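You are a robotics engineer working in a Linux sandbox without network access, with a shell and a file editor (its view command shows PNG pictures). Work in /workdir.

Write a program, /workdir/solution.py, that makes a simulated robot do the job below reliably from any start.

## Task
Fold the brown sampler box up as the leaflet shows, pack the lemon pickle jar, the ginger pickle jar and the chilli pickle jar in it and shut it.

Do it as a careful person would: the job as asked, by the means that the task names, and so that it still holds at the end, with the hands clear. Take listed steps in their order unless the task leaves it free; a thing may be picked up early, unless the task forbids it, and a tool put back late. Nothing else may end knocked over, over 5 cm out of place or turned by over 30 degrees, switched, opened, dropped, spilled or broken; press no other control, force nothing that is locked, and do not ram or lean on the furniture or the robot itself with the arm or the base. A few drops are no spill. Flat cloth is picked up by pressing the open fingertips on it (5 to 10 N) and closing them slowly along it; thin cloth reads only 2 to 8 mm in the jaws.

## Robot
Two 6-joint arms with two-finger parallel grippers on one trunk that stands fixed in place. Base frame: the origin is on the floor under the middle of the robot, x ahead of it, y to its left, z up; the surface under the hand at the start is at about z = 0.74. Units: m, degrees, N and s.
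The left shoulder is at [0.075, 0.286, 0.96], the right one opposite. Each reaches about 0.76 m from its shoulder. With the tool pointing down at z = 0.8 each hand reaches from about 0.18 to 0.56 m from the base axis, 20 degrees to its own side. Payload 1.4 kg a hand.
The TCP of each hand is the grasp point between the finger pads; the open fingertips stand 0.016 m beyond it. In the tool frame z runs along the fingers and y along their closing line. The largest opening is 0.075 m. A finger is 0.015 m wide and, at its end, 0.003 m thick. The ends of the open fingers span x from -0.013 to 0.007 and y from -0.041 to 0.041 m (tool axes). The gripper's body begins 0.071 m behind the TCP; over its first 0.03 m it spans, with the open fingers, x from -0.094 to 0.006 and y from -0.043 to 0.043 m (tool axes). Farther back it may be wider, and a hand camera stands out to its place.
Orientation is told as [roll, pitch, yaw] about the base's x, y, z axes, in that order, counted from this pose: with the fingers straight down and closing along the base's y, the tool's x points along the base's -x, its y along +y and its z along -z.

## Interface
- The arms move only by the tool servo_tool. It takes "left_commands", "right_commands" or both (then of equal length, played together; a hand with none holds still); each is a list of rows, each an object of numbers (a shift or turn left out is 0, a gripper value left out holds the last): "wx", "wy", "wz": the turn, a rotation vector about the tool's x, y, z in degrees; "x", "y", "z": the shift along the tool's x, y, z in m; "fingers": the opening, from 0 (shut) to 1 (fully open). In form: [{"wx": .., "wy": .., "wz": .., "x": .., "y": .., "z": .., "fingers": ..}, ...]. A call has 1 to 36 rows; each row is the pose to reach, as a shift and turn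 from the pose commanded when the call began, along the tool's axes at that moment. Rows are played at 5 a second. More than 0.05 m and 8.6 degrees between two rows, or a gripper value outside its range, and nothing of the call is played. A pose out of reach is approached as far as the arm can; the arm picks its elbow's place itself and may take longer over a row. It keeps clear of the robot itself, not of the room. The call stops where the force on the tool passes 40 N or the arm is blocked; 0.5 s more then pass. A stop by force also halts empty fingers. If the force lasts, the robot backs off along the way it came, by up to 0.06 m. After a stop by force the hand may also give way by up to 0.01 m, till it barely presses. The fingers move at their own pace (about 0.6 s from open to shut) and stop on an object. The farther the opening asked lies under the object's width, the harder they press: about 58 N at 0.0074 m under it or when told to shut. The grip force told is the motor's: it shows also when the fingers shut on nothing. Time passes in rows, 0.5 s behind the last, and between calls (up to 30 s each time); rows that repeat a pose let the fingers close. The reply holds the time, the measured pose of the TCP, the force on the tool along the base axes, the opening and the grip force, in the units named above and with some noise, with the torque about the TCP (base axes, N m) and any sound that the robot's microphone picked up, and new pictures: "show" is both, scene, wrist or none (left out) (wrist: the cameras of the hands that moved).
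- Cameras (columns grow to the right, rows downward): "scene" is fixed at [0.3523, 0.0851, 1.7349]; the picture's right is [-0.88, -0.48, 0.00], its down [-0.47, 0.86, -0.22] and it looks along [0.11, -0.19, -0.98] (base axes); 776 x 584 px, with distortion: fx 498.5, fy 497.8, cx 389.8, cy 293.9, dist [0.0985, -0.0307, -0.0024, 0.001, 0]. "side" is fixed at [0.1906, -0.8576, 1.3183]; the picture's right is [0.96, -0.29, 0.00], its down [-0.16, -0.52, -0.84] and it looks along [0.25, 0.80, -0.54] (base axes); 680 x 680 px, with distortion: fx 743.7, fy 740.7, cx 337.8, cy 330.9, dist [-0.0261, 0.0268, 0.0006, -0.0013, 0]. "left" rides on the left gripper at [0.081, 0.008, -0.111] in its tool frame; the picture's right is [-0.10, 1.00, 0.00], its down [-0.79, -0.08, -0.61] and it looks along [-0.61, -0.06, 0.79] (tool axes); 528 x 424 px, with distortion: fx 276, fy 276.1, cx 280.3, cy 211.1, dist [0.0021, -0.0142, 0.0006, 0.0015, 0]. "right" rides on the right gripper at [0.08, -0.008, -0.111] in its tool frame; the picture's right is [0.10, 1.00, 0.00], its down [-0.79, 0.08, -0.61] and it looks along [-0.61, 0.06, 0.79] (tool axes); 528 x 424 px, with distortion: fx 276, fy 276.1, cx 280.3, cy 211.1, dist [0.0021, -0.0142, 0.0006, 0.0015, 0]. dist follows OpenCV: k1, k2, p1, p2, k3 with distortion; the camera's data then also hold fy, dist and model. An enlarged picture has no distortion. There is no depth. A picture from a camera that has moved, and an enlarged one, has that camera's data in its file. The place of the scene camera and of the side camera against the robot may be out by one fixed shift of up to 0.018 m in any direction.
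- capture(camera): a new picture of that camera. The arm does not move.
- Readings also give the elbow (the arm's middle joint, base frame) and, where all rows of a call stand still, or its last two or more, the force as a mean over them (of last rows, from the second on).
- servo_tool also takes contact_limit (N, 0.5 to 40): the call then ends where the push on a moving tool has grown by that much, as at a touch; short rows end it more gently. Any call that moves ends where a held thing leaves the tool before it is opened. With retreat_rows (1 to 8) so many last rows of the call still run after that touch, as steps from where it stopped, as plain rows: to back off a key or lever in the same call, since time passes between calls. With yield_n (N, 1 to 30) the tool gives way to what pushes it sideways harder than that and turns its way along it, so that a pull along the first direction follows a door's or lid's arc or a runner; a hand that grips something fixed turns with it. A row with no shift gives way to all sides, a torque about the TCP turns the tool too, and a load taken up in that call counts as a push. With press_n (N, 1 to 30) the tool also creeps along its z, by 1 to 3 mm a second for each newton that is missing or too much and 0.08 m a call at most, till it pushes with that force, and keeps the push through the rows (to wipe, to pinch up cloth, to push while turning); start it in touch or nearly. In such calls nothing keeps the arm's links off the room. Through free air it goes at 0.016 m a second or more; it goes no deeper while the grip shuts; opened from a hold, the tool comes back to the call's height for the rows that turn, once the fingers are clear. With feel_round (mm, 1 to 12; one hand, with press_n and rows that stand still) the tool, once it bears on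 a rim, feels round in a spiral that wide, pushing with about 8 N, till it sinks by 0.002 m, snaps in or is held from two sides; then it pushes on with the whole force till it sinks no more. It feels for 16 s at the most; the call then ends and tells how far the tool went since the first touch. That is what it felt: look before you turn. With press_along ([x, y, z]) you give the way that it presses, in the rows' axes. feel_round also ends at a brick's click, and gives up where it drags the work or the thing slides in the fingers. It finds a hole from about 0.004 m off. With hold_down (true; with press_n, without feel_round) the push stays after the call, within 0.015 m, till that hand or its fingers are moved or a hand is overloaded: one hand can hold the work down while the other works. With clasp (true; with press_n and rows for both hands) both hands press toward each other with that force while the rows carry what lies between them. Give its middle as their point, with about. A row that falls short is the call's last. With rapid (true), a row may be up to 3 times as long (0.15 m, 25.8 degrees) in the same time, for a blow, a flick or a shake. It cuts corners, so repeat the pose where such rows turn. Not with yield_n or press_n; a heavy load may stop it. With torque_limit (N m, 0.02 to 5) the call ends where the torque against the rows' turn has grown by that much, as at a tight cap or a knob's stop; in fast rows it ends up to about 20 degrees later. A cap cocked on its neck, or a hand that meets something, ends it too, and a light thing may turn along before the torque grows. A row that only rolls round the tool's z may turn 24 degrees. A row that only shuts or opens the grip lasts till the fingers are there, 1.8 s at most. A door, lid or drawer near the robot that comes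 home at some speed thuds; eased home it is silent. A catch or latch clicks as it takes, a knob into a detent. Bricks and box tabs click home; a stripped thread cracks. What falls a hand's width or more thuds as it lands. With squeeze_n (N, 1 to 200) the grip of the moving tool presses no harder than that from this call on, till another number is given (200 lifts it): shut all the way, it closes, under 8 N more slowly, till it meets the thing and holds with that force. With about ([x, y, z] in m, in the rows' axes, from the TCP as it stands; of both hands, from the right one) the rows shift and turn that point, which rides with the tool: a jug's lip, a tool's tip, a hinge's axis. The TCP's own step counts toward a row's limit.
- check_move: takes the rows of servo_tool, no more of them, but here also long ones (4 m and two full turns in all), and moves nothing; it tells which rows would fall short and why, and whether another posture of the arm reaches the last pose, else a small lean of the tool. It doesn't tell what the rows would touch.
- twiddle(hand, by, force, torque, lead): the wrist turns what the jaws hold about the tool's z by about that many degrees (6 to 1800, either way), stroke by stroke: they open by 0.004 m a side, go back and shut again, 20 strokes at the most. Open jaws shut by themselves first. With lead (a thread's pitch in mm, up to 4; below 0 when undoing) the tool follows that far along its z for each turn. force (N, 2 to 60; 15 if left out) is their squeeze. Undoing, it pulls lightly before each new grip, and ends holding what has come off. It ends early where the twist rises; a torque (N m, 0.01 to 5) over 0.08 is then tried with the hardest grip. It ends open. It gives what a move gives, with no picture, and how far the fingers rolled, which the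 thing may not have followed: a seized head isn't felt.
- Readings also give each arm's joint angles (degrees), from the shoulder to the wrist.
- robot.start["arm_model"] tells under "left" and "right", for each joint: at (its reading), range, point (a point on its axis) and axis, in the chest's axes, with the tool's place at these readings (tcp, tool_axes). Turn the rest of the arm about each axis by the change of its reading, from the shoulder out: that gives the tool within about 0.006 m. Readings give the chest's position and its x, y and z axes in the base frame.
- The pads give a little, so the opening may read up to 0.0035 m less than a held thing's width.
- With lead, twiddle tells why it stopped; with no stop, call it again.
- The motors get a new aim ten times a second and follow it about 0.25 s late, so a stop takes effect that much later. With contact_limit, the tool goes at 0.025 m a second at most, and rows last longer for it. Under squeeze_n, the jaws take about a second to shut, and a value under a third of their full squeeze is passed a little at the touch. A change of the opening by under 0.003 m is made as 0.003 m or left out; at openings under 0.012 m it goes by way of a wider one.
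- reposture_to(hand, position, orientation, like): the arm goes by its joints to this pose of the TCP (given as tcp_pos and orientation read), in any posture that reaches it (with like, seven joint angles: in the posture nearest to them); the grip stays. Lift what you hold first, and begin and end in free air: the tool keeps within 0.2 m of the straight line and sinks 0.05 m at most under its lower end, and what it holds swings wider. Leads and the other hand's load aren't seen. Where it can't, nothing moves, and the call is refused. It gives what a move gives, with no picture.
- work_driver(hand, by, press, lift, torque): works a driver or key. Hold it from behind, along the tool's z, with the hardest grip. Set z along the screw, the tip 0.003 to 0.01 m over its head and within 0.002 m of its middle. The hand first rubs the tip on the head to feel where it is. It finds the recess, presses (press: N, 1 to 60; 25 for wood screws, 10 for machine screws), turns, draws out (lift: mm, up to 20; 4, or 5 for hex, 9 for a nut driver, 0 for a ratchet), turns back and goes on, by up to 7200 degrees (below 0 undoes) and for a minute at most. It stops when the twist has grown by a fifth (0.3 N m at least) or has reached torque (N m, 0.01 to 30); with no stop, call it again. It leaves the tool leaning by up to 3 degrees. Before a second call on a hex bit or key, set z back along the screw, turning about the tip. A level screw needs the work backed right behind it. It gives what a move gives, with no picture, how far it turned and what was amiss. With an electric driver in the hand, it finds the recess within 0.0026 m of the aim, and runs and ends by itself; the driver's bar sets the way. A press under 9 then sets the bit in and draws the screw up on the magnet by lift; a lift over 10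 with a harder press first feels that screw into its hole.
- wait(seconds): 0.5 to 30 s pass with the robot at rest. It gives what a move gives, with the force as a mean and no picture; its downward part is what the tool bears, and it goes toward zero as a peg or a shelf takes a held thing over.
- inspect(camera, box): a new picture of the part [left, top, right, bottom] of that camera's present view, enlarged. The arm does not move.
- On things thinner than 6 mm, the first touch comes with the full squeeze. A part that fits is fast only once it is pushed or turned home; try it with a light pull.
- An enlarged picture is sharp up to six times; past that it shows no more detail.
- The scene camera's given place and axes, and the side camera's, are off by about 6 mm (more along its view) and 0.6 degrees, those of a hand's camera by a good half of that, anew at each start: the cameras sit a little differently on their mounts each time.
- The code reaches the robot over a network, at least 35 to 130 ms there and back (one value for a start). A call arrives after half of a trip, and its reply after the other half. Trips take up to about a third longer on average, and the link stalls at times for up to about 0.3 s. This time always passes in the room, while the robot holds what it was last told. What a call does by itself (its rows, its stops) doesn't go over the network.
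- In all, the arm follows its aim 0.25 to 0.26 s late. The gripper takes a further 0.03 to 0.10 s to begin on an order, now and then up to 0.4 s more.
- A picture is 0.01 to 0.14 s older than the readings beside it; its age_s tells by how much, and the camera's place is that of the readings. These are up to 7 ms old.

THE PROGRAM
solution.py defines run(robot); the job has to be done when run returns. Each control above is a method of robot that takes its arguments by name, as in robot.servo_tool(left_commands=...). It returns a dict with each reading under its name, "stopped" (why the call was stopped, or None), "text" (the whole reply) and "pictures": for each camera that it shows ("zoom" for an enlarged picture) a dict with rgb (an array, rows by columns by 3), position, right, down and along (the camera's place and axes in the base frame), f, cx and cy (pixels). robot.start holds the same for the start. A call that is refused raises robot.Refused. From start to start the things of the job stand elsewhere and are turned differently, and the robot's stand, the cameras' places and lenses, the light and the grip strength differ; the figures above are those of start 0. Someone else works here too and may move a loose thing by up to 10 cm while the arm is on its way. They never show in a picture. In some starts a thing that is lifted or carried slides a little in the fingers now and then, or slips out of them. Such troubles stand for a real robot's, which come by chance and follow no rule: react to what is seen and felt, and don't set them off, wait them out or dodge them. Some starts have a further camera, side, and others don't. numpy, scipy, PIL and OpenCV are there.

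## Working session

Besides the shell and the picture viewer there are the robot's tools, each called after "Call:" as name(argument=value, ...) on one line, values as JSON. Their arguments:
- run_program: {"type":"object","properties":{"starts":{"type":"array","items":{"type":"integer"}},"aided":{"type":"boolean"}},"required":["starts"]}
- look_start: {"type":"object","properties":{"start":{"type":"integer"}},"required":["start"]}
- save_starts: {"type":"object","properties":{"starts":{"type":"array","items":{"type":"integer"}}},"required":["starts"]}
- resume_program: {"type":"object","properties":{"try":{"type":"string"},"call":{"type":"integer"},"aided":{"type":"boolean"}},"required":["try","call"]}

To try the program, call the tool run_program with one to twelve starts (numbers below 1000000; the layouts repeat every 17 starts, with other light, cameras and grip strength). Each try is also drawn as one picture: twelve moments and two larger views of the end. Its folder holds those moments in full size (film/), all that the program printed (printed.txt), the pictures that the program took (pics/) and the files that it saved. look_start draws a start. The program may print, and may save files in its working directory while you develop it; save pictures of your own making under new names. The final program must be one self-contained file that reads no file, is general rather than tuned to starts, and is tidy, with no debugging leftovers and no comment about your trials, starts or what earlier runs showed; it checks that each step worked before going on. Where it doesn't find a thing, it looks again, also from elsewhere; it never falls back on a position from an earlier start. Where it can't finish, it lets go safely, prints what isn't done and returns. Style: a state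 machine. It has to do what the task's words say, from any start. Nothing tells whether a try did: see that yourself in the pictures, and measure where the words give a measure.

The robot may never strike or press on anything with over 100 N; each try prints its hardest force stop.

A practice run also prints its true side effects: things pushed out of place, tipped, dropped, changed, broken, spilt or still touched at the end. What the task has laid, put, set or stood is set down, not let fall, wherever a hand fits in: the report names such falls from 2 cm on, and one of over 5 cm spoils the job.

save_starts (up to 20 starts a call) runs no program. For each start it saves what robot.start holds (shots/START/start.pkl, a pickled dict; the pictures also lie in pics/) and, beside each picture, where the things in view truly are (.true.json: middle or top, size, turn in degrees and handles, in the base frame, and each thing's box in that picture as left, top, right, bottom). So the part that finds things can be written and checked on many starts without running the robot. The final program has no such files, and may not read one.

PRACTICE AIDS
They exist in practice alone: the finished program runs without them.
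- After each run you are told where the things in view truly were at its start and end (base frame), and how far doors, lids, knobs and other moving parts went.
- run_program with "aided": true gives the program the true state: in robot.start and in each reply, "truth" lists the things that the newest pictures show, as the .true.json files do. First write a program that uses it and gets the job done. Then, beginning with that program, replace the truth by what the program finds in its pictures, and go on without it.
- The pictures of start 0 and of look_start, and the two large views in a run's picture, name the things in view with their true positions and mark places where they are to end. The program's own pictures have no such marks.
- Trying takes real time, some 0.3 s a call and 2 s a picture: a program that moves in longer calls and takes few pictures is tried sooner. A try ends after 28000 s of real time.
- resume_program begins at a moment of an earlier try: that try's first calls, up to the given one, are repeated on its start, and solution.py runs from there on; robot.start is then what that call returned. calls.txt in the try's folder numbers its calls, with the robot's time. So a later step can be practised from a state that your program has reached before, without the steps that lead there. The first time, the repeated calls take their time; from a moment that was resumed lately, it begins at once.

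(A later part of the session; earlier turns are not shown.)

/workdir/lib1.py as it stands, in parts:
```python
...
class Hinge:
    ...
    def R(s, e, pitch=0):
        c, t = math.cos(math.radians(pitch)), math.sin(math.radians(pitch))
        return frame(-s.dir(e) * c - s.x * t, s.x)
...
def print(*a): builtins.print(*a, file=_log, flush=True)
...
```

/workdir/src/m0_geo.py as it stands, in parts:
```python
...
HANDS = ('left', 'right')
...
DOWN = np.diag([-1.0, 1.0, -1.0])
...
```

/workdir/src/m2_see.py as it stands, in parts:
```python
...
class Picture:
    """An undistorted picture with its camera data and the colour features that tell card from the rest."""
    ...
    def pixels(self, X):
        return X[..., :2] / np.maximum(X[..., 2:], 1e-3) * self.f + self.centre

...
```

```bash
cd /workdir && for f in runs/024_start0 runs/028_start0 runs/029_start0 runs/030_start0 runs/049_start0; do echo "=== $f"; sed -n '/^def main/,$p' $f/solution.py; done; for f in e12 e14 e15 e16 e17 e20 e22 good_jars good_close; do echo "=== $f"; cat $f.py; done
```

```text
=== runs/024_start0
def main(robot):
    g=Rig(robot,0); B=g.B; h='right'
    H=Hinge(B.P(0,-81.5,1.5),B.D(0,-1),UP,B.D(-1,0))
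    g.go(h,[H.arc(95,40,r=80)])
    H=Hinge(B.P(10,81.5,1.5),B.D(0,1),UP,B.D(-1,0))
    g.go(h,[H.inner(H.pt(-15,80),87,70)])
    if claw(g,h,H,49.5,look=True): bend(g,h,H,88,138,90,30,pitch=10)
=== runs/028_start0
def main(robot):
    g=Rig(robot,0); B=g.B
    p,R=g.cmd['left']; g.go('left',[W(p+UP*.02,R),W(p+UP*.1,R)])
    j=np.array([.472,.058,.766]); R=yawR(-30,10)
    g.go('left',[W(j+UP*.1,R,.075),W(j,R,.075),W(j,R,.03),W(j,R,.03)],say='jar'); g.look('left')
    k=np.array([.52,.19,.766]); R=yawR(-15,10)
    g.go('left',[W(j+UP*.06),W(k+UP*.06,R),W(k+UP*.01,R),W(k,R),W(k,R),W(k,R,.075),W(k,R,.075),W(k+UP*.1,R)],say='parked')
    h='right'; H=Hinge(B.P(10,-81.5,1.5),B.D(0,-1),UP,B.D(-1,0))
    g.go(h,[H.arc(85,40,r=90),H.arc(85,40,r=20),H.arc(85,0,r=20),H.arc(85,0,r=20)],say='pinch')
    carry(g,h,(.385,-.09),85)
    g.go(h,[W(f=.04),W(f=.04),up(g,h,.85)]); B=refresh(g); g.look('side',half=.25)
    hold(g,'left',B.P(40,0,1),yawR(-45,10))
    ear(g,'right',-1,1,yawR(45,0),lean=13); g.look('right')
    p,R=g.cmd['left']; g.go('left',[W(p+UP*.02,R),W(p+UP*.1,R),tipW(B.P(110,-60,130),yawR(-45,10))])
    hold(g,'right',B.P(-40,0,1),yawR(45,10))
    ear(g,'left',1,-1,yawR(-45,8),lean=13); g.look('left')
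    g.look('side',half=.25); g.look('scene',half=.25)
=== runs/029_start0
def main(robot):
    g=Rig(robot,0); B=g.B
    off(g,'right',B.P(-150,60,110),yawR(45,0))
    hold(g,'left',B.P(110,0,1),yawR(-45,10))
    ear(g,'right',-1,1,yawR(45,0),lean=13); g.look('right')
    off(g,'left',B.P(150,-60,130),yawR(-45,10))
    hold(g,'right',B.P(-115,0,1),yawR(30,10))
    ear(g,'left',1,-1,yawR(-45,8),lean=13); g.look('left')
    g.look('side',half=.25); g.look('scene',half=.25)
    h='left'; H=Hinge(B.P(142.5,-10,1.5),B.D(1,0),UP,B.D(0,1))
    print([margin(g,h,[H.inner(H.pt(0),e,45)]) for e in (87,120,145)])
    ok=claw(g,h,H,49,look=True,stages=2); g.look('side',(120,0,20))
=== runs/030_start0
def main(robot):
    g=Rig(robot,0); B=g.B
    g.go('left',[tipW(B.P(135,-60,90),yawR(-35,18))])
    ear(g,'left',1,-1,yawR(-35,18),lean=13,r=45,e0=-5,top=145); g.look('left')
    g.look('side',half=.25); g.look('scene',half=.25)
    h='left'; H=Hinge(B.P(142.5,-10,1.5),B.D(1,0),UP,B.D(0,1))
    print([margin(g,h,[H.inner(H.pt(0),e,45)]) for e in (87,120,145)])
    ok=claw(g,h,H,49,look=True,stages=2); g.look('side',(120,0,20))
=== runs/049_start0
def main(robot):
    g=Rig(robot,0); B=g.B
    R=frame(B.D(math.sin(math.radians(30)),0,-math.cos(math.radians(30))),B.D(-1,0))
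    def T(s,u,vin,z,w,f=None): return tipW(B.P(u,s*(vin+w/2),z),R,(w if f is None else f)/1000)
    for s in (1,-1):
        g.go('right',[up(g,'right'),T(s,-120,38,80,60),T(s,-115,38,22,60)],say='by')
        g.go('right',[T(s,u,38,22,60) for u in (-95,-80,-65)]+[T(s,-50,45,22,50),T(s,-45,55,22,36)],say='push'); g.look('right')
        g.go('right',[T(s,-42,66,22,22),T(s,-42,76,22,7,0),T(s,-42,76,22,7,0),T(s,-42,76,22,7,0)],say='shut'); g.look('right')
        g.go('right',[T(s,-42,70,22,20),T(s,-42,70,70,20)],say='off'); g.look('right')
    flat=g.cmd['left']
    g.go('left',tilt(g,'left',6),say='tilt')
    F=Hinge(B.P(-86.5,25,1.5),B.D(-1,0),UP,B.D(0,1))
    def at(a,r,e): return tipW(F.O+F.dir(a)*r/1000+F.dir(a-90)*.003,F.R(e))
    g.go('right',[up(g,'right'),tipW(B.P(-360,25,110),F.R(70)),tipW(B.P(-360,25,40),F.R(50)),tipW(B.P(-355,25,8),F.R(50)),tipW(B.P(-318,25,8),F.R(50))],say='under'); g.look('right')
    g.go('left',[W(*flat),W(*flat,F=-UP*6)],say='flat'); g.look('right')
    g.go('right',[at(a,232-a*.5,50-a*.1) for a in steps(3,50)],say='50'); g.look('side',(-150,0,60),half=.22)
    g.go('right',[at(a,207-(a-50)*2.2,45+(a-50)*.2) for a in steps(50,94)],say='94'); g.look('side',(-150,0,60),half=.22)
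    g.go('right',[at(a,207-(a-50)*2.2,45+(a-50)*.2) for a in steps(94,45)],say='back'); g.look('side',(-150,0,60),half=.22)
    p,R=g.cmd['right']; g.go('right',[W(p-R[:,2]*.06,R)],say='off'); g.look('side',(-150,0,60),half=.22)
=== e12
def main(robot):
    g=Rig(robot,0); B=g.B
    off(g,'left',B.P(200,0,100),yawR(-20,0))
    off(g,'right')
    h='right'; S=Hinge(B.P(-30,-81.5,1.5),B.D(0,-1),UP,B.D(-1,0)); pit=20; e=75
    g.go(h,[S.arc(e,40,r=90,pitch=pit),S.arc(e,40,r=20,pitch=pit),S.arc(e,0,r=20,pitch=pit),S.arc(e,0,r=20,pitch=pit)],say='pinch')
    p,R=g.cmd[h]; g.go(h,[W(p+UP*.028)],step=.01,say='lifted')
    H=Hinge(B.P(86.5,0,1.5),B.D(1,0),UP,B.D(0,1))
    g.go('left',[H.inner(B.P(230,0,50),45,0),H.inner(B.P(215,0,9),45,0),H.inner(B.P(175,0,7),45,0)],say='under'); g.look('left')
    g.go(h,[W(p+UP*.014),W(p,R),S.arc(88,0,r=20,pitch=pit),S.arc(88,0,r=20,pitch=pit,F=-UP*15)],step=.01,say='down'); g.look('left')
    def at(a,psi,e,w=0,r=33,f=None): return H.inner(chain(H,a,psi,r,3),e,w,f)
    g.go('left',[at(a,a*.25,45+a*.15) for a in steps(5,45)],say='45'); g.look('left')
    g.go('left',[at(a,a*.25,45+a*.15) for a in steps(45,90)],say='90'); g.look('left')
    g.go('left',[at(90,s,60,min(65,(s-22)*1.2)) for s in steps(22,90)],say='psi90'); g.look('left'); g.look('side',(60,0,20))
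    g.go('left',[at(90,90+45*k,60+25*k,65-28*k) for k in np.linspace(0,1,8)],say='psi135'); g.look('left'); g.tell('right')
    g.go('left',[at(90,135+40*k,85+5*k,37-24*k) for k in np.linspace(0,1,8)],say='psi175'); g.look('left')
    g.go('left',[W(f=0)]*3,say='shut'); g.look('left')
=== e14
def main(robot):
    g=Rig(robot,0); B=g.B
    g.cmd['left']=g.meas('left')
    carry(g,'left',(.34,-.075),90,lift=.001); g.look('left'); B=g.B
    H=Hinge(B.P(86.5,0,1.5),B.D(1,0),UP,B.D(0,1))
    def at(v,z,f,p=0,u=83): return tipW(B.P(u,v,z),H.R(90,p),f/1000)
    g.go('left',[at(45,18,12,-20)]*2+[at(45,16,9,-24)],say='loose'); g.look('left')
    for p,z in ((28,14),(31,12),(32,9),(32,5),(32,1),(32,-3),(32,-7),(32,-11),(32,-15)):
        g.go('left',[at(45,z+2,9,-p+1),at(45,z,9,-p)],say='press'); g.look('left')
        if g.force('left')[2]>30 or g.ang['wall top']>86: break
    g.look('side',(60,0,20),half=.1)
    g.go('left',[at(45,20,9,-26),at(45,20,25,-26),at(45,20,25,-26)],say='ease'); g.look('left'); g.look('side',(60,0,20),half=.1)
=== e15
def main(robot):
    g=Rig(robot,0); B=g.B
    flat=g.cmd['left']; sv=lambda n='': g.look('side',(-120,0,90),half=.22,name=n)
    g.go('left',tilt(g,'left',9),say='tilt')
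    V=40
    F=Hinge(B.P(-86.5,V,1.5),B.D(-1,0),UP,B.D(0,1))
    def at(a,r,e,M=0): return tipW(F.O+F.dir(a)*r/1000+F.dir(a-90)*.003,F.R(e),F=F.dir(min(a,70)+110)*M if M else None)
    def T(u,z,e=45): return tipW(B.P(u,V*min(1,(u+400)/250),z),F.R(e))
    g.go('right',[up(g,'right'),T(-360,110,70),T(-360,40,50),T(-355,8,50),T(-318,8,50)],say='under'); g.look('right')
    g.go('right',[T(-310,60),T(-280,110),T(-230,150),T(-170,155),T(-110,145),T(-60,125,50),T(-50,120,50)],say='lid'); sv()
    g.go('right',[T(-120,110,40),T(-165,70,35),T(-160,30,35),T(-145,12,35),T(-116,10,35)],say='low'); sv(); g.look('right')
    def L(a): return W(*flat,F=-UP*4-F.dir(min(a,70)+110)*7,at=B.P(-100,V,25))
    g.go(left=[W(*flat),L(20),L(20)],right=[at(14,33,35,3),at(18,33,35,7),at(20,33,35,7)],say='flat'); sv()
    A=steps(20,55); g.go(left=[L(a) for a in A],right=[at(a,33,35,7) for a in A],say='55'); sv()
    A=steps(55,110)+[110]*2; g.go(left=[L(a) for a in A],right=[at(a,35,35,7) for a in A],say='110'); sv()
    g.go(left=[W(*flat)],right=[at(a,36,35) for a in steps(110,45)]+[T(-150,40,35),T(-200,70,40),T(-260,140,60)],say='back'); sv()
    carry(g,'left',(.42,-.02),62,lift=.001); sv(); B=g.B
    for s in (1,-1):
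        g.look('scene'); bk,ld=g.ang['back wall'],g.ang['lid']; print(bk,ld)
        way=[wingW(B,bk,ld,s,a,0,0) for a in steps(0,125)]; print('margin',margin(g,'right',way))
        w0=wingW(B,bk,ld,s,0,0,50,out=60)
        g.go('right',[up(g,'right',max(1.0,w0[0][2])),W(w0[0]+UP*.03,w0[1],.05),w0,wingW(B,bk,ld,s,0,0,50)],say='by'); sv()
        g.go('right',[W(f=0)]*2,say='pinch'); g.look('right')
        g.go('right',way,say='bent'); sv()
        g.go('right',[wingW(B,bk,ld,s,a,0,0) for a in steps(125,70)]+[wingW(B,bk,ld,s,70,0,25)]*2+[wingW(B,bk,ld,s,70,0,25,out=60)],say='off'); sv()
=== e16
def main(robot):
    g=Rig(robot,0); B=g.B; h='right'
    sv=lambda n='': g.look('side',(-120,0,90),half=.22,name=n)
    def pose(b): bk=44-.15*(97-b); return bk,b-bk
    for s in (1,-1):
        def w(b,a,f,out=0,kap=0): return wingW(B,*pose(b),s,a,kap,f,out=out)
        b0=97 if s==1 else 90
        def ws(b,f,out): 
            x=w(b,0,f,out); R=w(70,0,f)[1]; return tipW(x[0]+x[1][:,2]*TIP,R,f/1000)
        g.go(h,fly(g,h,up(g,h,.98),ws(b0-4,60,65))+[ws(b0-4,60,0)],say='by'); sv()
        g.go(h,[ws(b,60-(b0-b)*1.5,0) for b in steps(b0-4,70,5)]+[w(70,0,0)]*2,say='pinch'); g.look(h)
        g.go(h,[w(70,a,0) for a in steps(0,125)],say='bent'); sv()
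        g.go(h,[w(70,a,0) for a in steps(125,70)]+[w(70,70,16)]*2+[w(70,70,25,60)],say='off'); sv()
    g.go(h,fly(g,h,tipW(B.P(-220,0,250),yawR(0,20))))
    carry(g,'left',(.40,-.04),78,lift=.001); sv(); B=g.B
    b0=g.ang['lid']+g.ang['back wall']; print(b0)
    def fl(b,e,f,out=0,pitch=25): return flapW(B,*pose(b),e-b,pitch,f,out=out)
    g.go(h,fly(g,h,fl(b0,b0-15,60,45))+[fl(b0,b0-15,60)],say='by'); sv()
    g.go(h,[fl(70,70,10),fl(70,70,0),fl(70,70,0)],say='pinch'); g.look(h)
    path=list(zip(np.linspace(70,28,12),np.linspace(70,160,12)))
    g.go(h,[fl(b,e,0) for b,e in path],say='bent'); sv()
    g.go(h,[fl(b,e,0) for b,e in zip(np.linspace(28,45,6),np.linspace(160,120,6))]+[fl(45,120,20)]*2+[fl(45,120,30,60)],say='off'); sv()
=== e17
def main(robot):
    g=Rig(robot,0); B=g.B; h='right'
    sv=lambda n='': g.look('side',(-120,0,90),half=.22,name=n)
    sv(); g.look('scene',(-100,0,50),half=.2); print(g.ang)
    bk,ld=31,39
    def w(a,f,out=0,s=-1): return wingW(B,bk,ld,s,a,0,f,out=out)
    g.go(h,fly(g,h,w(0,50,65))+[w(0,50)],say='by'); g.look(h)
    g.go(h,[w(0,0)]*2,say='pinch')
    if g.width(h)<.001: g.look(h); sv(); return
    g.go(h,[w(a,0) for a in steps(0,140)],say='bent'); sv()
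    g.go(h,[w(a,0) for a in steps(140,75)]+[w(75,16)]*2+[w(75,25,60)],say='off'); sv()
    g.go(h,fly(g,h,tipW(B.P(-220,0,250),yawR(0,20))))
    carry(g,'left',(.40,-.04),78,lift=.001); sv(); B=g.B
    def pose(b): bk=31-.3*(70-b); return bk,b-bk
    def fl(b,e,f,out=0,pitch=25): return flapW(B,*pose(b),e-b,pitch,f,out=out)
    g.go(h,fly(g,h,fl(68,68,60,45))+[fl(68,68,60)],say='by'); sv()
    g.go(h,[fl(68,68,10),fl(68,68,0),fl(68,68,0)],say='pinch'); g.look(h)
    if g.width(h)<.001: return
    path=list(zip(np.linspace(68,22,12),np.linspace(68,165,12)))
    g.go(h,[fl(b,e,0) for b,e in path],say='bent'); sv()
    g.go(h,[fl(b,e,0) for b,e in zip(np.linspace(22,45,6),np.linspace(165,120,6))]+[fl(45,120,20)]*2+[fl(45,120,30,60)],say='off'); sv()
=== e20
def main(robot):
    g=Rig(robot,0); B=g.B; h='right'
    sv=lambda n='': g.look('side',(-120,0,90),half=.18,name=n)
    p,R=g.cmd['left']; g.go('left',[W(f=.03)]*2+[W(p+UP*.06,R,.03),W(p+UP*.07,R,0)])
    tip=B.P(15,0,3); R=yawR(-35,0); g.go('left',[tipW(tip+UP*.07,R),tipW(tip+UP*.02,R)]); land(g,'left',tip,R,0,20)
    for s in (-1,1):
        sv(); bk,ld=lidpose(g); B=g.B
        def S(v,ni,no,F=0,**k):
            w=wingS(B,bk,ld,s,v,ni,no,**{'sl':118,**k}); return W(*w[:3],F=-B.D(0,s)*F if F else None)
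        g.go(h,fly(g,h,S(112,20,-30,sl=190))+[S(112,20,-30)],say='by'); g.look(h)
        g.go(h,[S(95,20,-30,1),S(82,23,-22,3),S(72,22,-14,3.5),S(66,20,-10,3.5)],step=.01,say='sweep'); g.look(h)
        g.go(h,[S(60,17,-5,3),S(56,11,-3,2)]+[S(54,4.5,-1.5,f=0)]*3,say='shut'); g.look(h)
        g.go(h,[S(60,15,-10),S(80,30,-15),S(100,30,-15),S(100,30,-15,sl=215)],say='off')
    sv(); lidpose(g)
=== e22
def main(robot):
    g=Rig(robot,0); B=g.B; h='right'
    sv=lambda n='': g.look('side',(-120,0,90),half=.18,name=n)
    s=1; sv(); bk,ld=lidpose(g); B=g.B
    def S(v,ni,no,F=0,**k):
        w=wingS(B,bk,ld,s,v,ni,no,**{'sl':118,**k}); return W(*w[:3],F=-B.D(0,s)*F if F else None)
    g.go(h,[S(112,33,-20,sl=215),S(112,33,-20)],say='by'); g.look(h)
    g.go(h,[S(90,33,-20,1),S(78,33,-16,3),S(66,30,-12,3.5),S(56,26,-8,3.5)],step=.01,say='sweep'); g.look(h)
    g.go(h,[S(50,19,-5,3),S(46,11,-3,2)]+[S(46,4.5,-1.5,f=0)]*3,say='shut'); g.look(h)
    g.go(h,[S(55,15,-10),S(80,30,-15),S(100,30,-15),S(100,30,-15,sl=225)],say='off')
    g.go(h,[tipW(B.P(-200,100,255),g.cmd[h][1])]); g.go(h,fly(g,h,tipW(B.P(-230,0,255),yawR(0,20)))); sv(); B=g.B
    H=Hinge(B.P(86.5,0,1.5),B.D(1,0),UP,B.D(0,1))
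    def at(z,f): return tipW(B.P(83,20,z),H.R(90,10),f/1000)
    g.go('left',[W(g.meas('left')[0]+UP*.07,g.meas('left')[1]),at(75,40),at(18,40),at(18,0),at(18,0),at(18,0)],say='roll')
    carry(g,'left',(.40,-.04),78,lift=.001); sv(); B=g.B; bk,ld=lidpose(g); b0=bk+ld
    def pose(b): k=bk-.3*(b0-b); return k,b-k
    def fl(b,e,f,out=0,pitch=25): return flapW(B,*pose(b),e-b,pitch,f,out=out)
    g.go(h,fly(g,h,fl(b0,b0-8,75,45))+[fl(b0,b0-8,75)],say='by')
    g.go(h,[fl(b0,b0-8,10),fl(68,68,0),fl(68,68,0)],say='pinch')
    if g.width(h)<.001: sv(); return
    path=list(zip(np.linspace(68,22,12),np.linspace(68,160,12)))
    g.go(h,[fl(b,e,0) for b,e in path],say='bent')
    g.go(h,[fl(b,e,0) for b,e in zip(np.linspace(22,45,6),np.linspace(160,120,6))]+[fl(45,120,20)]*2+[fl(45,120,30,60)],say='off'); sv()
    H=Hinge(B.P(86.5,0,1.5),B.D(1,0),UP,B.D(0,1))
    def Lt(u,z,e=50,F=None,v=0): return tipW(B.P(u,v,z),H.R(e),0,F)
    p,R=g.cmd['left']
    g.go('left',[W(f=.03)]*2+[W(p+UP*.06,R,.03),Lt(120,70,70),Lt(110,42)],say='stop'); sv(); B=g.B; H=Hinge(B.P(86.5,0,1.5),B.D(1,0),UP,B.D(0,1))
    g.go('left',[Lt(91,42)])
    w0=cornerW(B,28,30,d=7,push=-25); R=w0[1]
    g.go(h,[tipW(B.P(-260,30,235),g.cmd[h][1])]); g.go(h,fly(g,h,tipW(B.P(-290,0,200),R))+[tipW(B.P(-290,0,60),R,.07),w0],say='behind'); sv()
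=== good_jars
def main(robot):
    g=Rig(robot,0); B=g.B; h='right'
    sv=lambda n='': g.look('side',(-120,0,90),half=.18,name=n)
    tv=lambda n='': g.look('scene',(0,0,50),half=.12,name=n)
    s=1; bk,ld=32,57; B=Box([{'name':'brown sampler box','centre':[.420,-.029,.741],'yaw':156}])
    def S(v,ni,no,F=0,**k):
        w=wingS(B,bk,ld,s,v,ni,no,**{'sl':118,**k}); return W(*w[:3],F=-B.D(0,s)*F if F else None)
    g.go(h,[S(46,13,-3)]*2+[S(38,13,-3,2)]+[S(38,4.5,-1.5,f=0)]*6,say='shut'); g.look(h)
    g.go(h,[S(58,15,-10),S(80,30,-15),S(100,30,-15),S(100,30,-15,sl=225)],say='off')
    g.go(h,[tipW(B.P(-200,100,255),g.cmd[h][1])]); g.go(h,fly(g,h,tipW(B.P(-230,0,255),yawR(0,20)))); sv(); B=g.B
    def at(z,f): return tipW(B.P(83,20,z),Hinge(B.P(86.5,0,1.5),B.D(1,0),UP,B.D(0,1)).R(90,10),f/1000)
    g.go('left',[W(g.meas('left')[0]+UP*.07,g.meas('left')[1]),at(75,40),at(18,40),at(18,0),at(18,0),at(18,0)])
    carry(g,'left',(.40,-.04),78,lift=.001); sv(); B=g.B; bk,ld=lidpose(g); b0=bk+ld
    def pose(b): k=bk-.3*(b0-b); return k,b-k
    def fl(b,e,f,out=0,pitch=25): return flapW(B,*pose(b),e-b,pitch,f,out=out)
    g.go(h,fly(g,h,fl(b0,b0-8,75,45))+[fl(b0,b0-8,75)])
    g.go(h,[fl(b0,b0-8,10),fl(68,68,0),fl(68,68,0)],say='pinch')
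    if g.width(h)<.001: sv(); return
    g.go(h,[fl(b,e,0) for b,e in zip(np.linspace(68,22,12),np.linspace(68,160,12))])
    g.go(h,[fl(b,e,0) for b,e in zip(np.linspace(22,45,6),np.linspace(160,120,6))]+[fl(45,120,20)]*2+[fl(45,120,30,60)]); sv()
    def Lt(u,z,e=50,F=None,v=0): return tipW(B.P(u,v,z),Hinge(B.P(86.5,0,1.5),B.D(1,0),UP,B.D(0,1)).R(e),0,F)
    p,R=g.cmd['left']
    g.go('left',[W(f=.03)]*2+[W(p+UP*.06,R,.03),Lt(160,120,60)]); B=refresh(g); g.go('left',fly(g,'left',W([.45,.22,.9],yawR(-10))))
    g.go(h,[tipW(B.P(-260,30,235),g.cmd[h][1])]); g.go(h,fly(g,h,W([.5,-.25,.98],yawR(0,15))))
    packjar(g,h,(.641,-.131),30,(-35,-33))
    g.go(h,[W([.5,-.15,.97],yawR(0,20)),W([.42,-.33,1.0],yawR(0,15))])
    packjar(g,'left',(.616,.123),25,(-35,33))
    packjar(g,'left',(.521,.19),10,(32,0))
    g.go('left',fly(g,'left',Lt(160,120,60))+[Lt(120,48)]); tv(); B=g.B
    V=0; F=Hinge(B.P(-86.5,V,1.5),B.D(-1,0),UP,B.D(0,1))
    def lo(tip,e,w,Fo=None):
        R=F.R(e); return W(tip+F.dir(e+90)*w/2000-R[:,2]*TIP,R,w/1000,Fo,tip)
    def T(u,z,e=16,w=75,M=0): return lo(B.P(u,V,z),e,w,B.D(1,0,-.3)*M if M else None)
    g.go('left',[Lt(87,44)])
    g.go(h,fly(g,h,T(-345,200,75),T(-335,60,45))+[T(-280,20,35),T(-220,12,24),T(-190,11,18),T(-160,11),T(-122,11),T(-119,19),T(-116,27)],say='low'); tv()
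    for U in ([(-112,31,2),(-108,33,3),(-104,34,4)],[(-100,34,5),(-96,34,6),(-92,34,7),(-88,34,7),(-88,34,7)]):
        g.go(left=[Lt(87,44,F=-B.D(1,0)*m) for u,z,m in U],right=[T(u,z,M=m) for u,z,m in U],say=str(U[-1][0])); tv()
    g.go(h,[T(-88,34,x,75,6) for x in steps(16,36,5)],say='36'); tv()
=== good_close
def main(robot):
    g=Rig(robot,0); B=g.B; h='right'
    tv=lambda n='': g.look('scene',(0,0,50),half=.12,name=n)
    def Lt(u,z,e=50,F=None,v=0): return tipW(B.P(u,v,z),Hinge(B.P(86.5,0,1.5),B.D(1,0),UP,B.D(0,1)).R(e),0,F)
    V=0; F=Hinge(B.P(-86.5,V,1.5),B.D(-1,0),UP,B.D(0,1))
    def lo(tip,e,w,Fo=None):
        R=F.R(e); return W(tip+F.dir(e+90)*w/2000-R[:,2]*TIP,R,w/1000,Fo,tip)
    def T(u,z,e=16,w=75,M=0): return lo(B.P(u,V,z),e,w,B.D(1,0,-.3)*M if M else None)
    g.go(h,[T(-88,34,x,75,6) for x in steps(36,56,5)],say='56'); tv()
    g.go('left',[Lt(92,44),Lt(100,44),Lt(125,44)],say='free'); tv('free'); B=g.B
    th=180-g.ang['back wall']-g.ang['lid']; a=g.ang['lid flap']
    if th>32: return
    def fl(th,a,out=0,M=0,r=25,e=40):
        c,s=cs(th); E=np.array([-86.5+163*c,50.4+163*s]); c,s=cs(th-a); p=E+np.array([c,s])*r+np.array([-s,c])*(1.5+out)
        return Lt(p[0],p[1],e,-B.D(1,0,.15)*M if M else None)
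    g.go('left',[Lt(130,60),Lt(125,100,40),fl(th,a,15),fl(th,a,2)],say='by'); g.look('left')
    g.go('left',[fl(th,x,0,4*(x-a)/35) for x in steps(a,108,8)],say='in'); g.look('left')
    g.go('left',[fl(x,108-(th-x)*.25,0,4) for x in steps(th,12,4)],say='down'); g.look('left')
    g.go(h,[T(-88,34,x,75,6) for x in steps(56,68,4)],say='68'); tv()
    g.go('left',[Lt(100,66,40),Lt(105,110,60),Lt(62,110,70)],say='off'); g.look('left')
    g.go('left',[Lt(62,z,70) for z in (90,80,70,62,56,53)]+[Lt(62,53,70,-UP*8)]*2,say='press'); g.look('left')
    g.go(left=[Lt(62,80,70),Lt(130,130,70)],right=[T(-100,45,66),T(-140,80,60)]); tv(); robot.wait(seconds=25); tv(); g.look('side',(0,0,40))
```

View /workdir/start0/pics/000_scene.png

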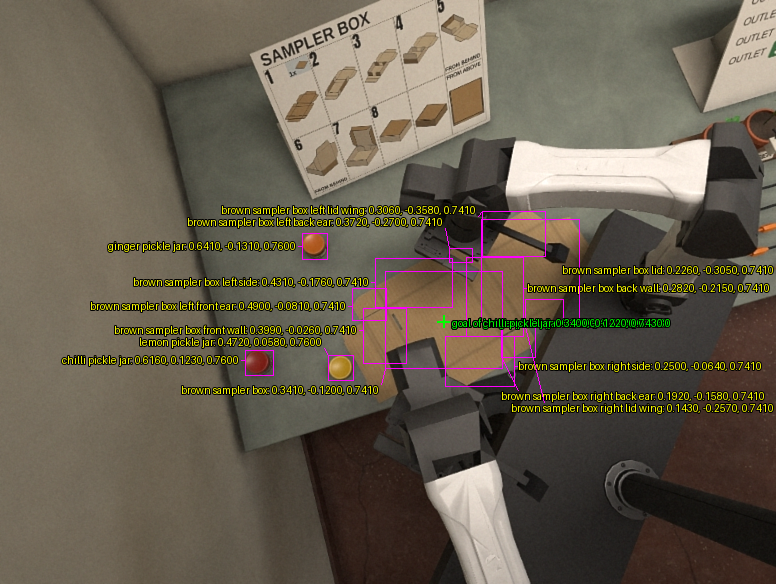

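View /workdir/start0/pics/000_side.png

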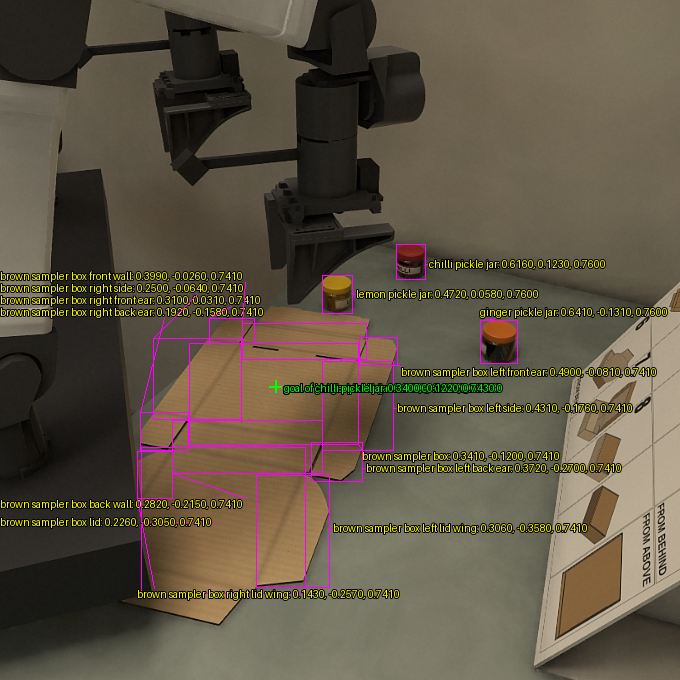

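```bash
cd /workdir && cat > t5.py <<'E'
import pickle,cv2,numpy as np
ims=[]
for i in range(17):
    s=pickle.load(open(f'shots/{i}/start.pkl','rb'))
    p=s['pictures']['right']['rgb'][:,:,::-1]
    im=cv2.resize(p,(264,212),interpolation=cv2.INTER_AREA); cv2.putText(im,str(i),(3,15),0,.5,(255,255,255),1); ims.append(im)
ims.append(np.zeros_like(ims[0]))
cv2.imwrite('v/a.png',np.vstack([np.hstack(ims[k:k+6]) for k in range(0,18,6)]))
E
python t5.py; cat e30.py; python t4.py | head -20; cp v/a.png v/b.png; python t5.py
```

```text
def main(robot):
    g=Rig.__new__(Rig); g.robot=robot; g.last=robot.start; g.rec=[]; g.allow=True; g.k=0; g.cams=robot.start['pictures']
    g.kin={h:Kin(robot.start['arm_model'][h],np.array([0,0,.96])) for h in HANDS}; g.cmd={h:g.meas(h) for h in HANDS}
    g.see(robot.start['truth']); B=g.B
    data=[]; rng=np.random.default_rng(5)
    def keep(cam):
        out=robot.capture(camera=cam); p=dict(out['pictures'][cam]); p['rgb']=cv2.imencode('.jpg',p['rgb'],[1,96])[1]
        data.append((cam,p,{k:v for k,v in g.last.items() if k!='pictures'},out['truth']))
    park={'left':W([.30,.42,1.0],yawR(25)),'right':W([.24,-.52,1.0],yawR(-50))}
    g.go('left',fly(g,'left',up(g,'left',.98),park['left']))
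    for h in ('right','left'):
        if h=='left':
            g.go('right',fly(g,'right',up(g,'right',.98),park['right'])); keep('scene'); keep('side')
        n=0
        for _ in range(400):
            if n>=16: break
            tip=B.P(rng.uniform(-120,120),rng.uniform(-70,70),rng.uniform(90,170))
            az=radial(h,tip); R=rot(UP,az)@rot([0,1,0],-rng.uniform(-15,25))@rot([1,0,0],rng.uniform(-40,40))@rot(UP,rng.uniform(-70,70))@DOWN
            w=tipW(tip,R,.075); q,m=g.kin[h].ik(w[0],R,g.kin[h].seed(w[0],R))
            cam=w[0]+R@[.08,0,-.111]; look=R@[-.61,0,.79]; hit=cam+look*(.74-cam[2])/look[2]; L=B.L(hit)
            if m<10 or min(cam[0],(w[0]-R[:,2]*.15)[0],tip[0])<.25 or look[2]>-.6 or abs(L[1])>110 or not -200<L[0]<150 or (w[0]-R[:,0]*.09)@[1,-1,0]>.68: continue
            g.go(h,fly(g,h,w)); keep(h); n+=1
            if n%4==0:
                for ax in (0,1):
                  for sg in (1,-1):
                    if n%8: continue
                    g.go(h,[W(w[0],rot(rot(UP,az)[:,ax],6*sg)@R),w]); keep(h)
    pickle.dump((data,robot.start['arm_model']),open('data.pkl','wb'))
2 right [ 8.1 -5.8  2.1] [-3.  -0.4  2.7] [3.1 6.2 1.9] sup 0.18 n 126 t 0.05
2 right [ 7.7 -3.3  6.8] [-2.1  0.6  2.7] [3.1 1.9 1.1] sup 0.21 n 258 t 0.08
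2 right [-2.5 -5.4 -4.4] [-1.4 -1.2  2.3] [2.  1.4 1.1] sup 0.20 n 188 t 0.07
2 left [-1.1 -2.1  3.2] [-1.1  0.4 -0.9] [5.3 4.6 1.8] sup 0.07 n 234 t 0.08
2 left [-5.2 -5.5  2.4] [-1.6 -1.9 -0.4] [2.6 2.2 2.5] sup 0.06 n 274 t 0.10
2 left [-7.5 -1.9  0.3] [-1.8 -1.1 -1.1] [2.6 1.9 1.7] sup 0.07 n 248 t 0.09
3 right [-8.5  3.2  2.9] [ 2.2 -1.4 -0.3] [1.4 0.8 1.4] sup 0.34 n 273 t 0.08
3 right [-3.1  0.6  2.7] [ 1.4 -2.4 -0.6] [1.2 1.1 0.6] sup 0.36 n 270 t 0.09
3 right [-3.6  0.7  4.2] [ 1.1 -2.2 -0.8] [2.  1.1 0.9] sup 0.40 n 257 t 0.08
3 left [-5.6 -2.6 -9.2] [-3.1 -1.  -2. ] [2.7 2.1 1.2] sup 0.38 n 270 t 0.08
3 left [-9.1 -3.3 -7.9] [-2.6 -1.9 -1.7] [0.7 0.8 1.2] sup 0.39 n 297 t 0.08
3 left [-0.7  4.1 -3.1] [-1.9  1.2 -1.7] [1.  1.5 1.1] sup 0.34 n 265 t 0.09
9 right [ 0.9 -9.6  3.7] [-0.6  0.8  0.1] [2.9 4.5 1.4] sup 0.39 n 190 t 0.06
9 right [-0.3 -7.8  4.8] [-1.7  0.6  0.1] [3.1 3.2 0.6] sup 0.40 n 197 t 0.06
9 right [ 3.1 -5.1  6.3] [-0.3  1.4  0.5] [2.1 1.6 0.6] sup 0.41 n 249 t 0.08
9 left [ 1.1  7.4 -6.8] [1.1 3.3 2.3] [2.3 2.4 1. ] sup 0.21 n 262 t 0.09
9 left [2.8 3.5 3.1] [0.7 3.3 2.8] [1.4 1.  1.3] sup 0.20 n 341 t 0.10
9 left [ 7.2  3.2 -7.7] [1.2 3.  2.7] [2.6 2.1 0.7] sup 0.17 n 219 t 0.08
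12 right [ -9.7 -14.4   1.7] [ 2.9 -1.   0.3] [3.8 4.1 1.2] sup 0.28 n 121 t 0.05
12 right [-16.3   4.5  -3.1] [ 0.2 -3.  -0.9] [2.2 2.4 0.6] sup 0.27 n 209 t 0.07
```

View /workdir/v/a.png

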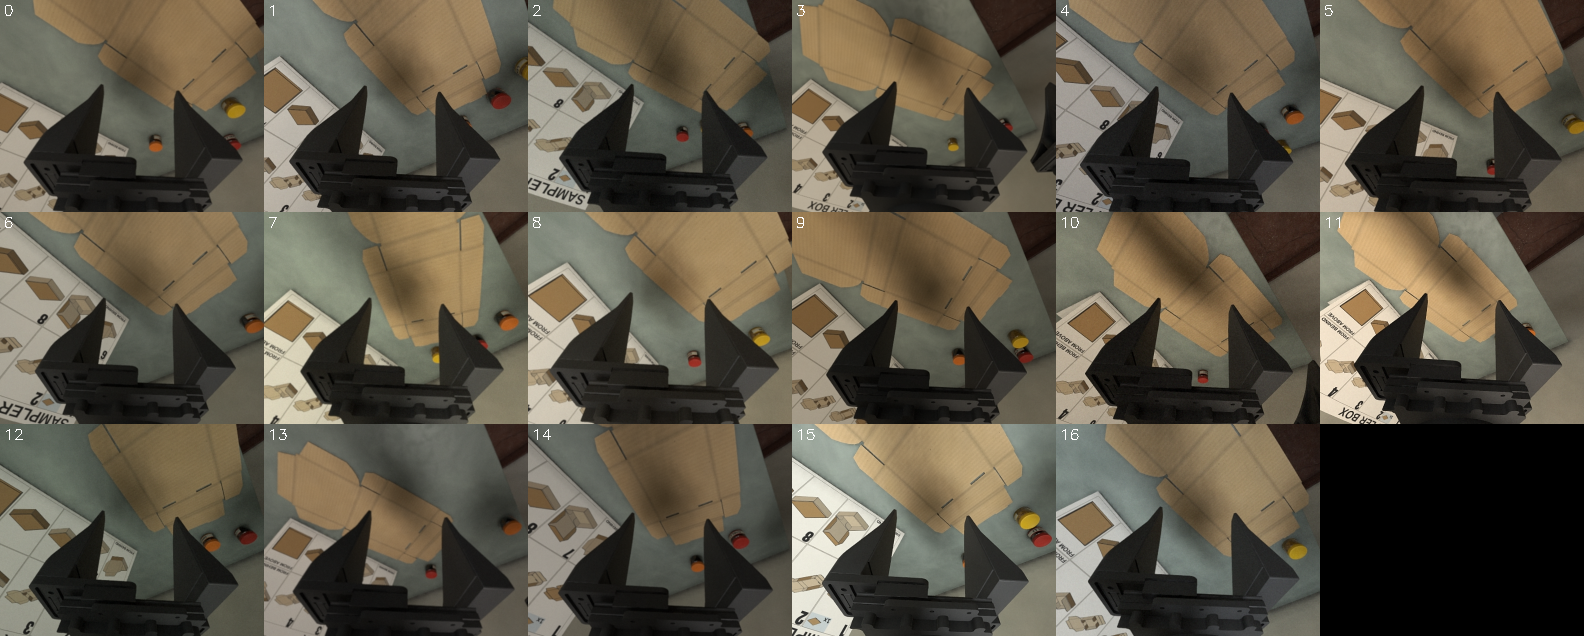

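View /workdir/v/b.png

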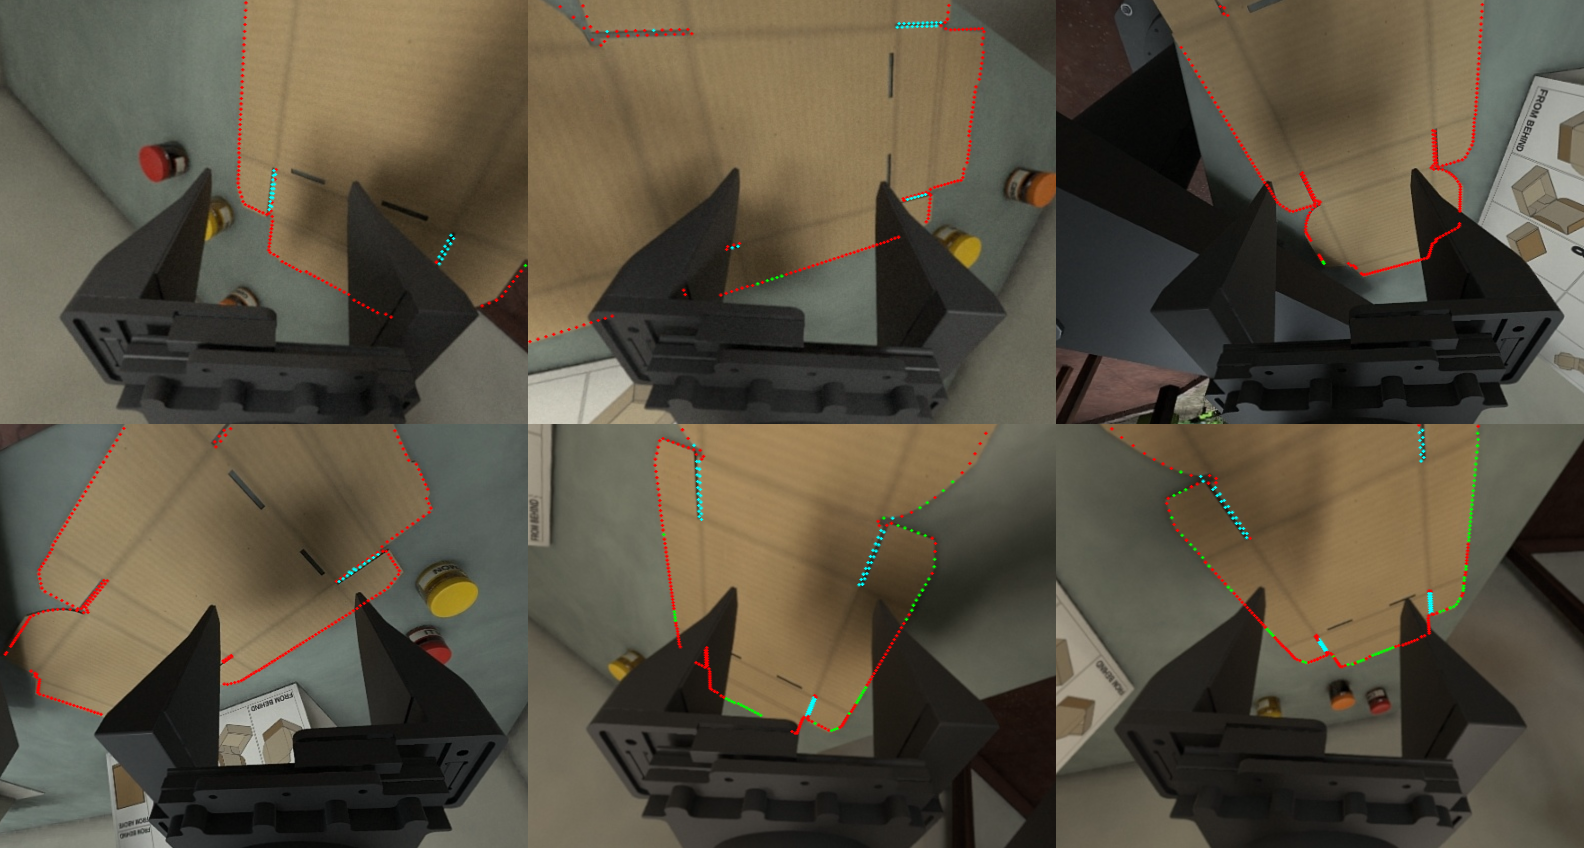

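```bash
cd /workdir && cat > t6.py <<'E'
import pickle,json,glob
exec(''.join(open('src/'+f).read() for f in ('m0_geo.py','m1_box.py','m2_see.py')))
np.set_printoptions(precision=1,suppress=True,linewidth=200)
def rpy(a): return Rotation.from_euler('xyz',a,degrees=True).as_matrix()@DOWN
ims=[]
for i in range(17):
    s=pickle.load(open(f'shots/{i}/start.pkl','rb'))
    tr=json.load(open(glob.glob(f'shots/{i}/pics/*scene.true.json')[0]))
    for h in HANDS:
        pic=Picture(s['pictures'][h]); p=np.array(s[h+'_tcp_pos']);R=rpy(s[h+'_orientation'])
        c=R.T@(pic.position-p)*1000; A=R.T@pic.axes
        if h=='right' and i<6: print(i,h,c,A[:,2]*100,pic.f,pic.centre,pic.rgb.shape)
        if i in (0,3,7,11) and h=='right' or i in(1,15) and h=='left':
            k=3; im=cv2.resize(pic.rgb[:,:,::-1],None,fx=k,fy=k,interpolation=cv2.INTER_CUBIC); im=(255*(im/255.)**.6).astype(np.uint8)
            for sg in (1,-1):
                for P in [(5,0,16),(-7,0,16),(5,2.5,16),(-7,2.5,16),(5,7.3,-9),(5,29,-56),(5,0,-56),(-79,0,-56),(-32,0,-9),(5,0,-9),(6,0,-71),(-94,0,-71)]:
                    X=A.T@(np.array([P[0],sg*(P[1]+37.5),P[2]])-c); uv=(pic.pixels(X)+.5)*k-.5
                    cv2.circle(im,tuple(uv.round().astype(int)),2,(0,255,0) if P[0]>0 else (0,0,255),-1)
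            ims.append(cv2.resize(im[400:1150,150:1550],(784,420),interpolation=cv2.INTER_AREA))
cv2.imwrite('v/a.png',np.vstack([np.hstack(ims[k:k+2]) for k in range(0,4,2)]))
E
python t6.py
```

```text
0 right [  79.5   -7.9 -110.9] [-61.    5.9  79. ] 276.0 [280.3 211.1] (424, 528, 3)
1 right [  79.5   -8.2 -110.8] [-60.8   5.7  79.2] 276.0 [280.3 211.1] (424, 528, 3)
2 right [  80.9   -7.5 -110.8] [-60.9   5.9  79.1] 276.0 [280.3 211.1] (424, 528, 3)
3 right [  80.7   -8.6 -110.7] [-60.9   5.8  79.1] 276.0 [280.3 211.1] (424, 528, 3)
4 right [  80.3   -8.4 -110.6] [-61.    5.9  79.1] 276.0 [280.3 211.1] (424, 528, 3)
5 right [  81.    -8.  -111.1] [-60.9   6.1  79.1] 276.0 [280.3 211.1] (424, 528, 3)
```

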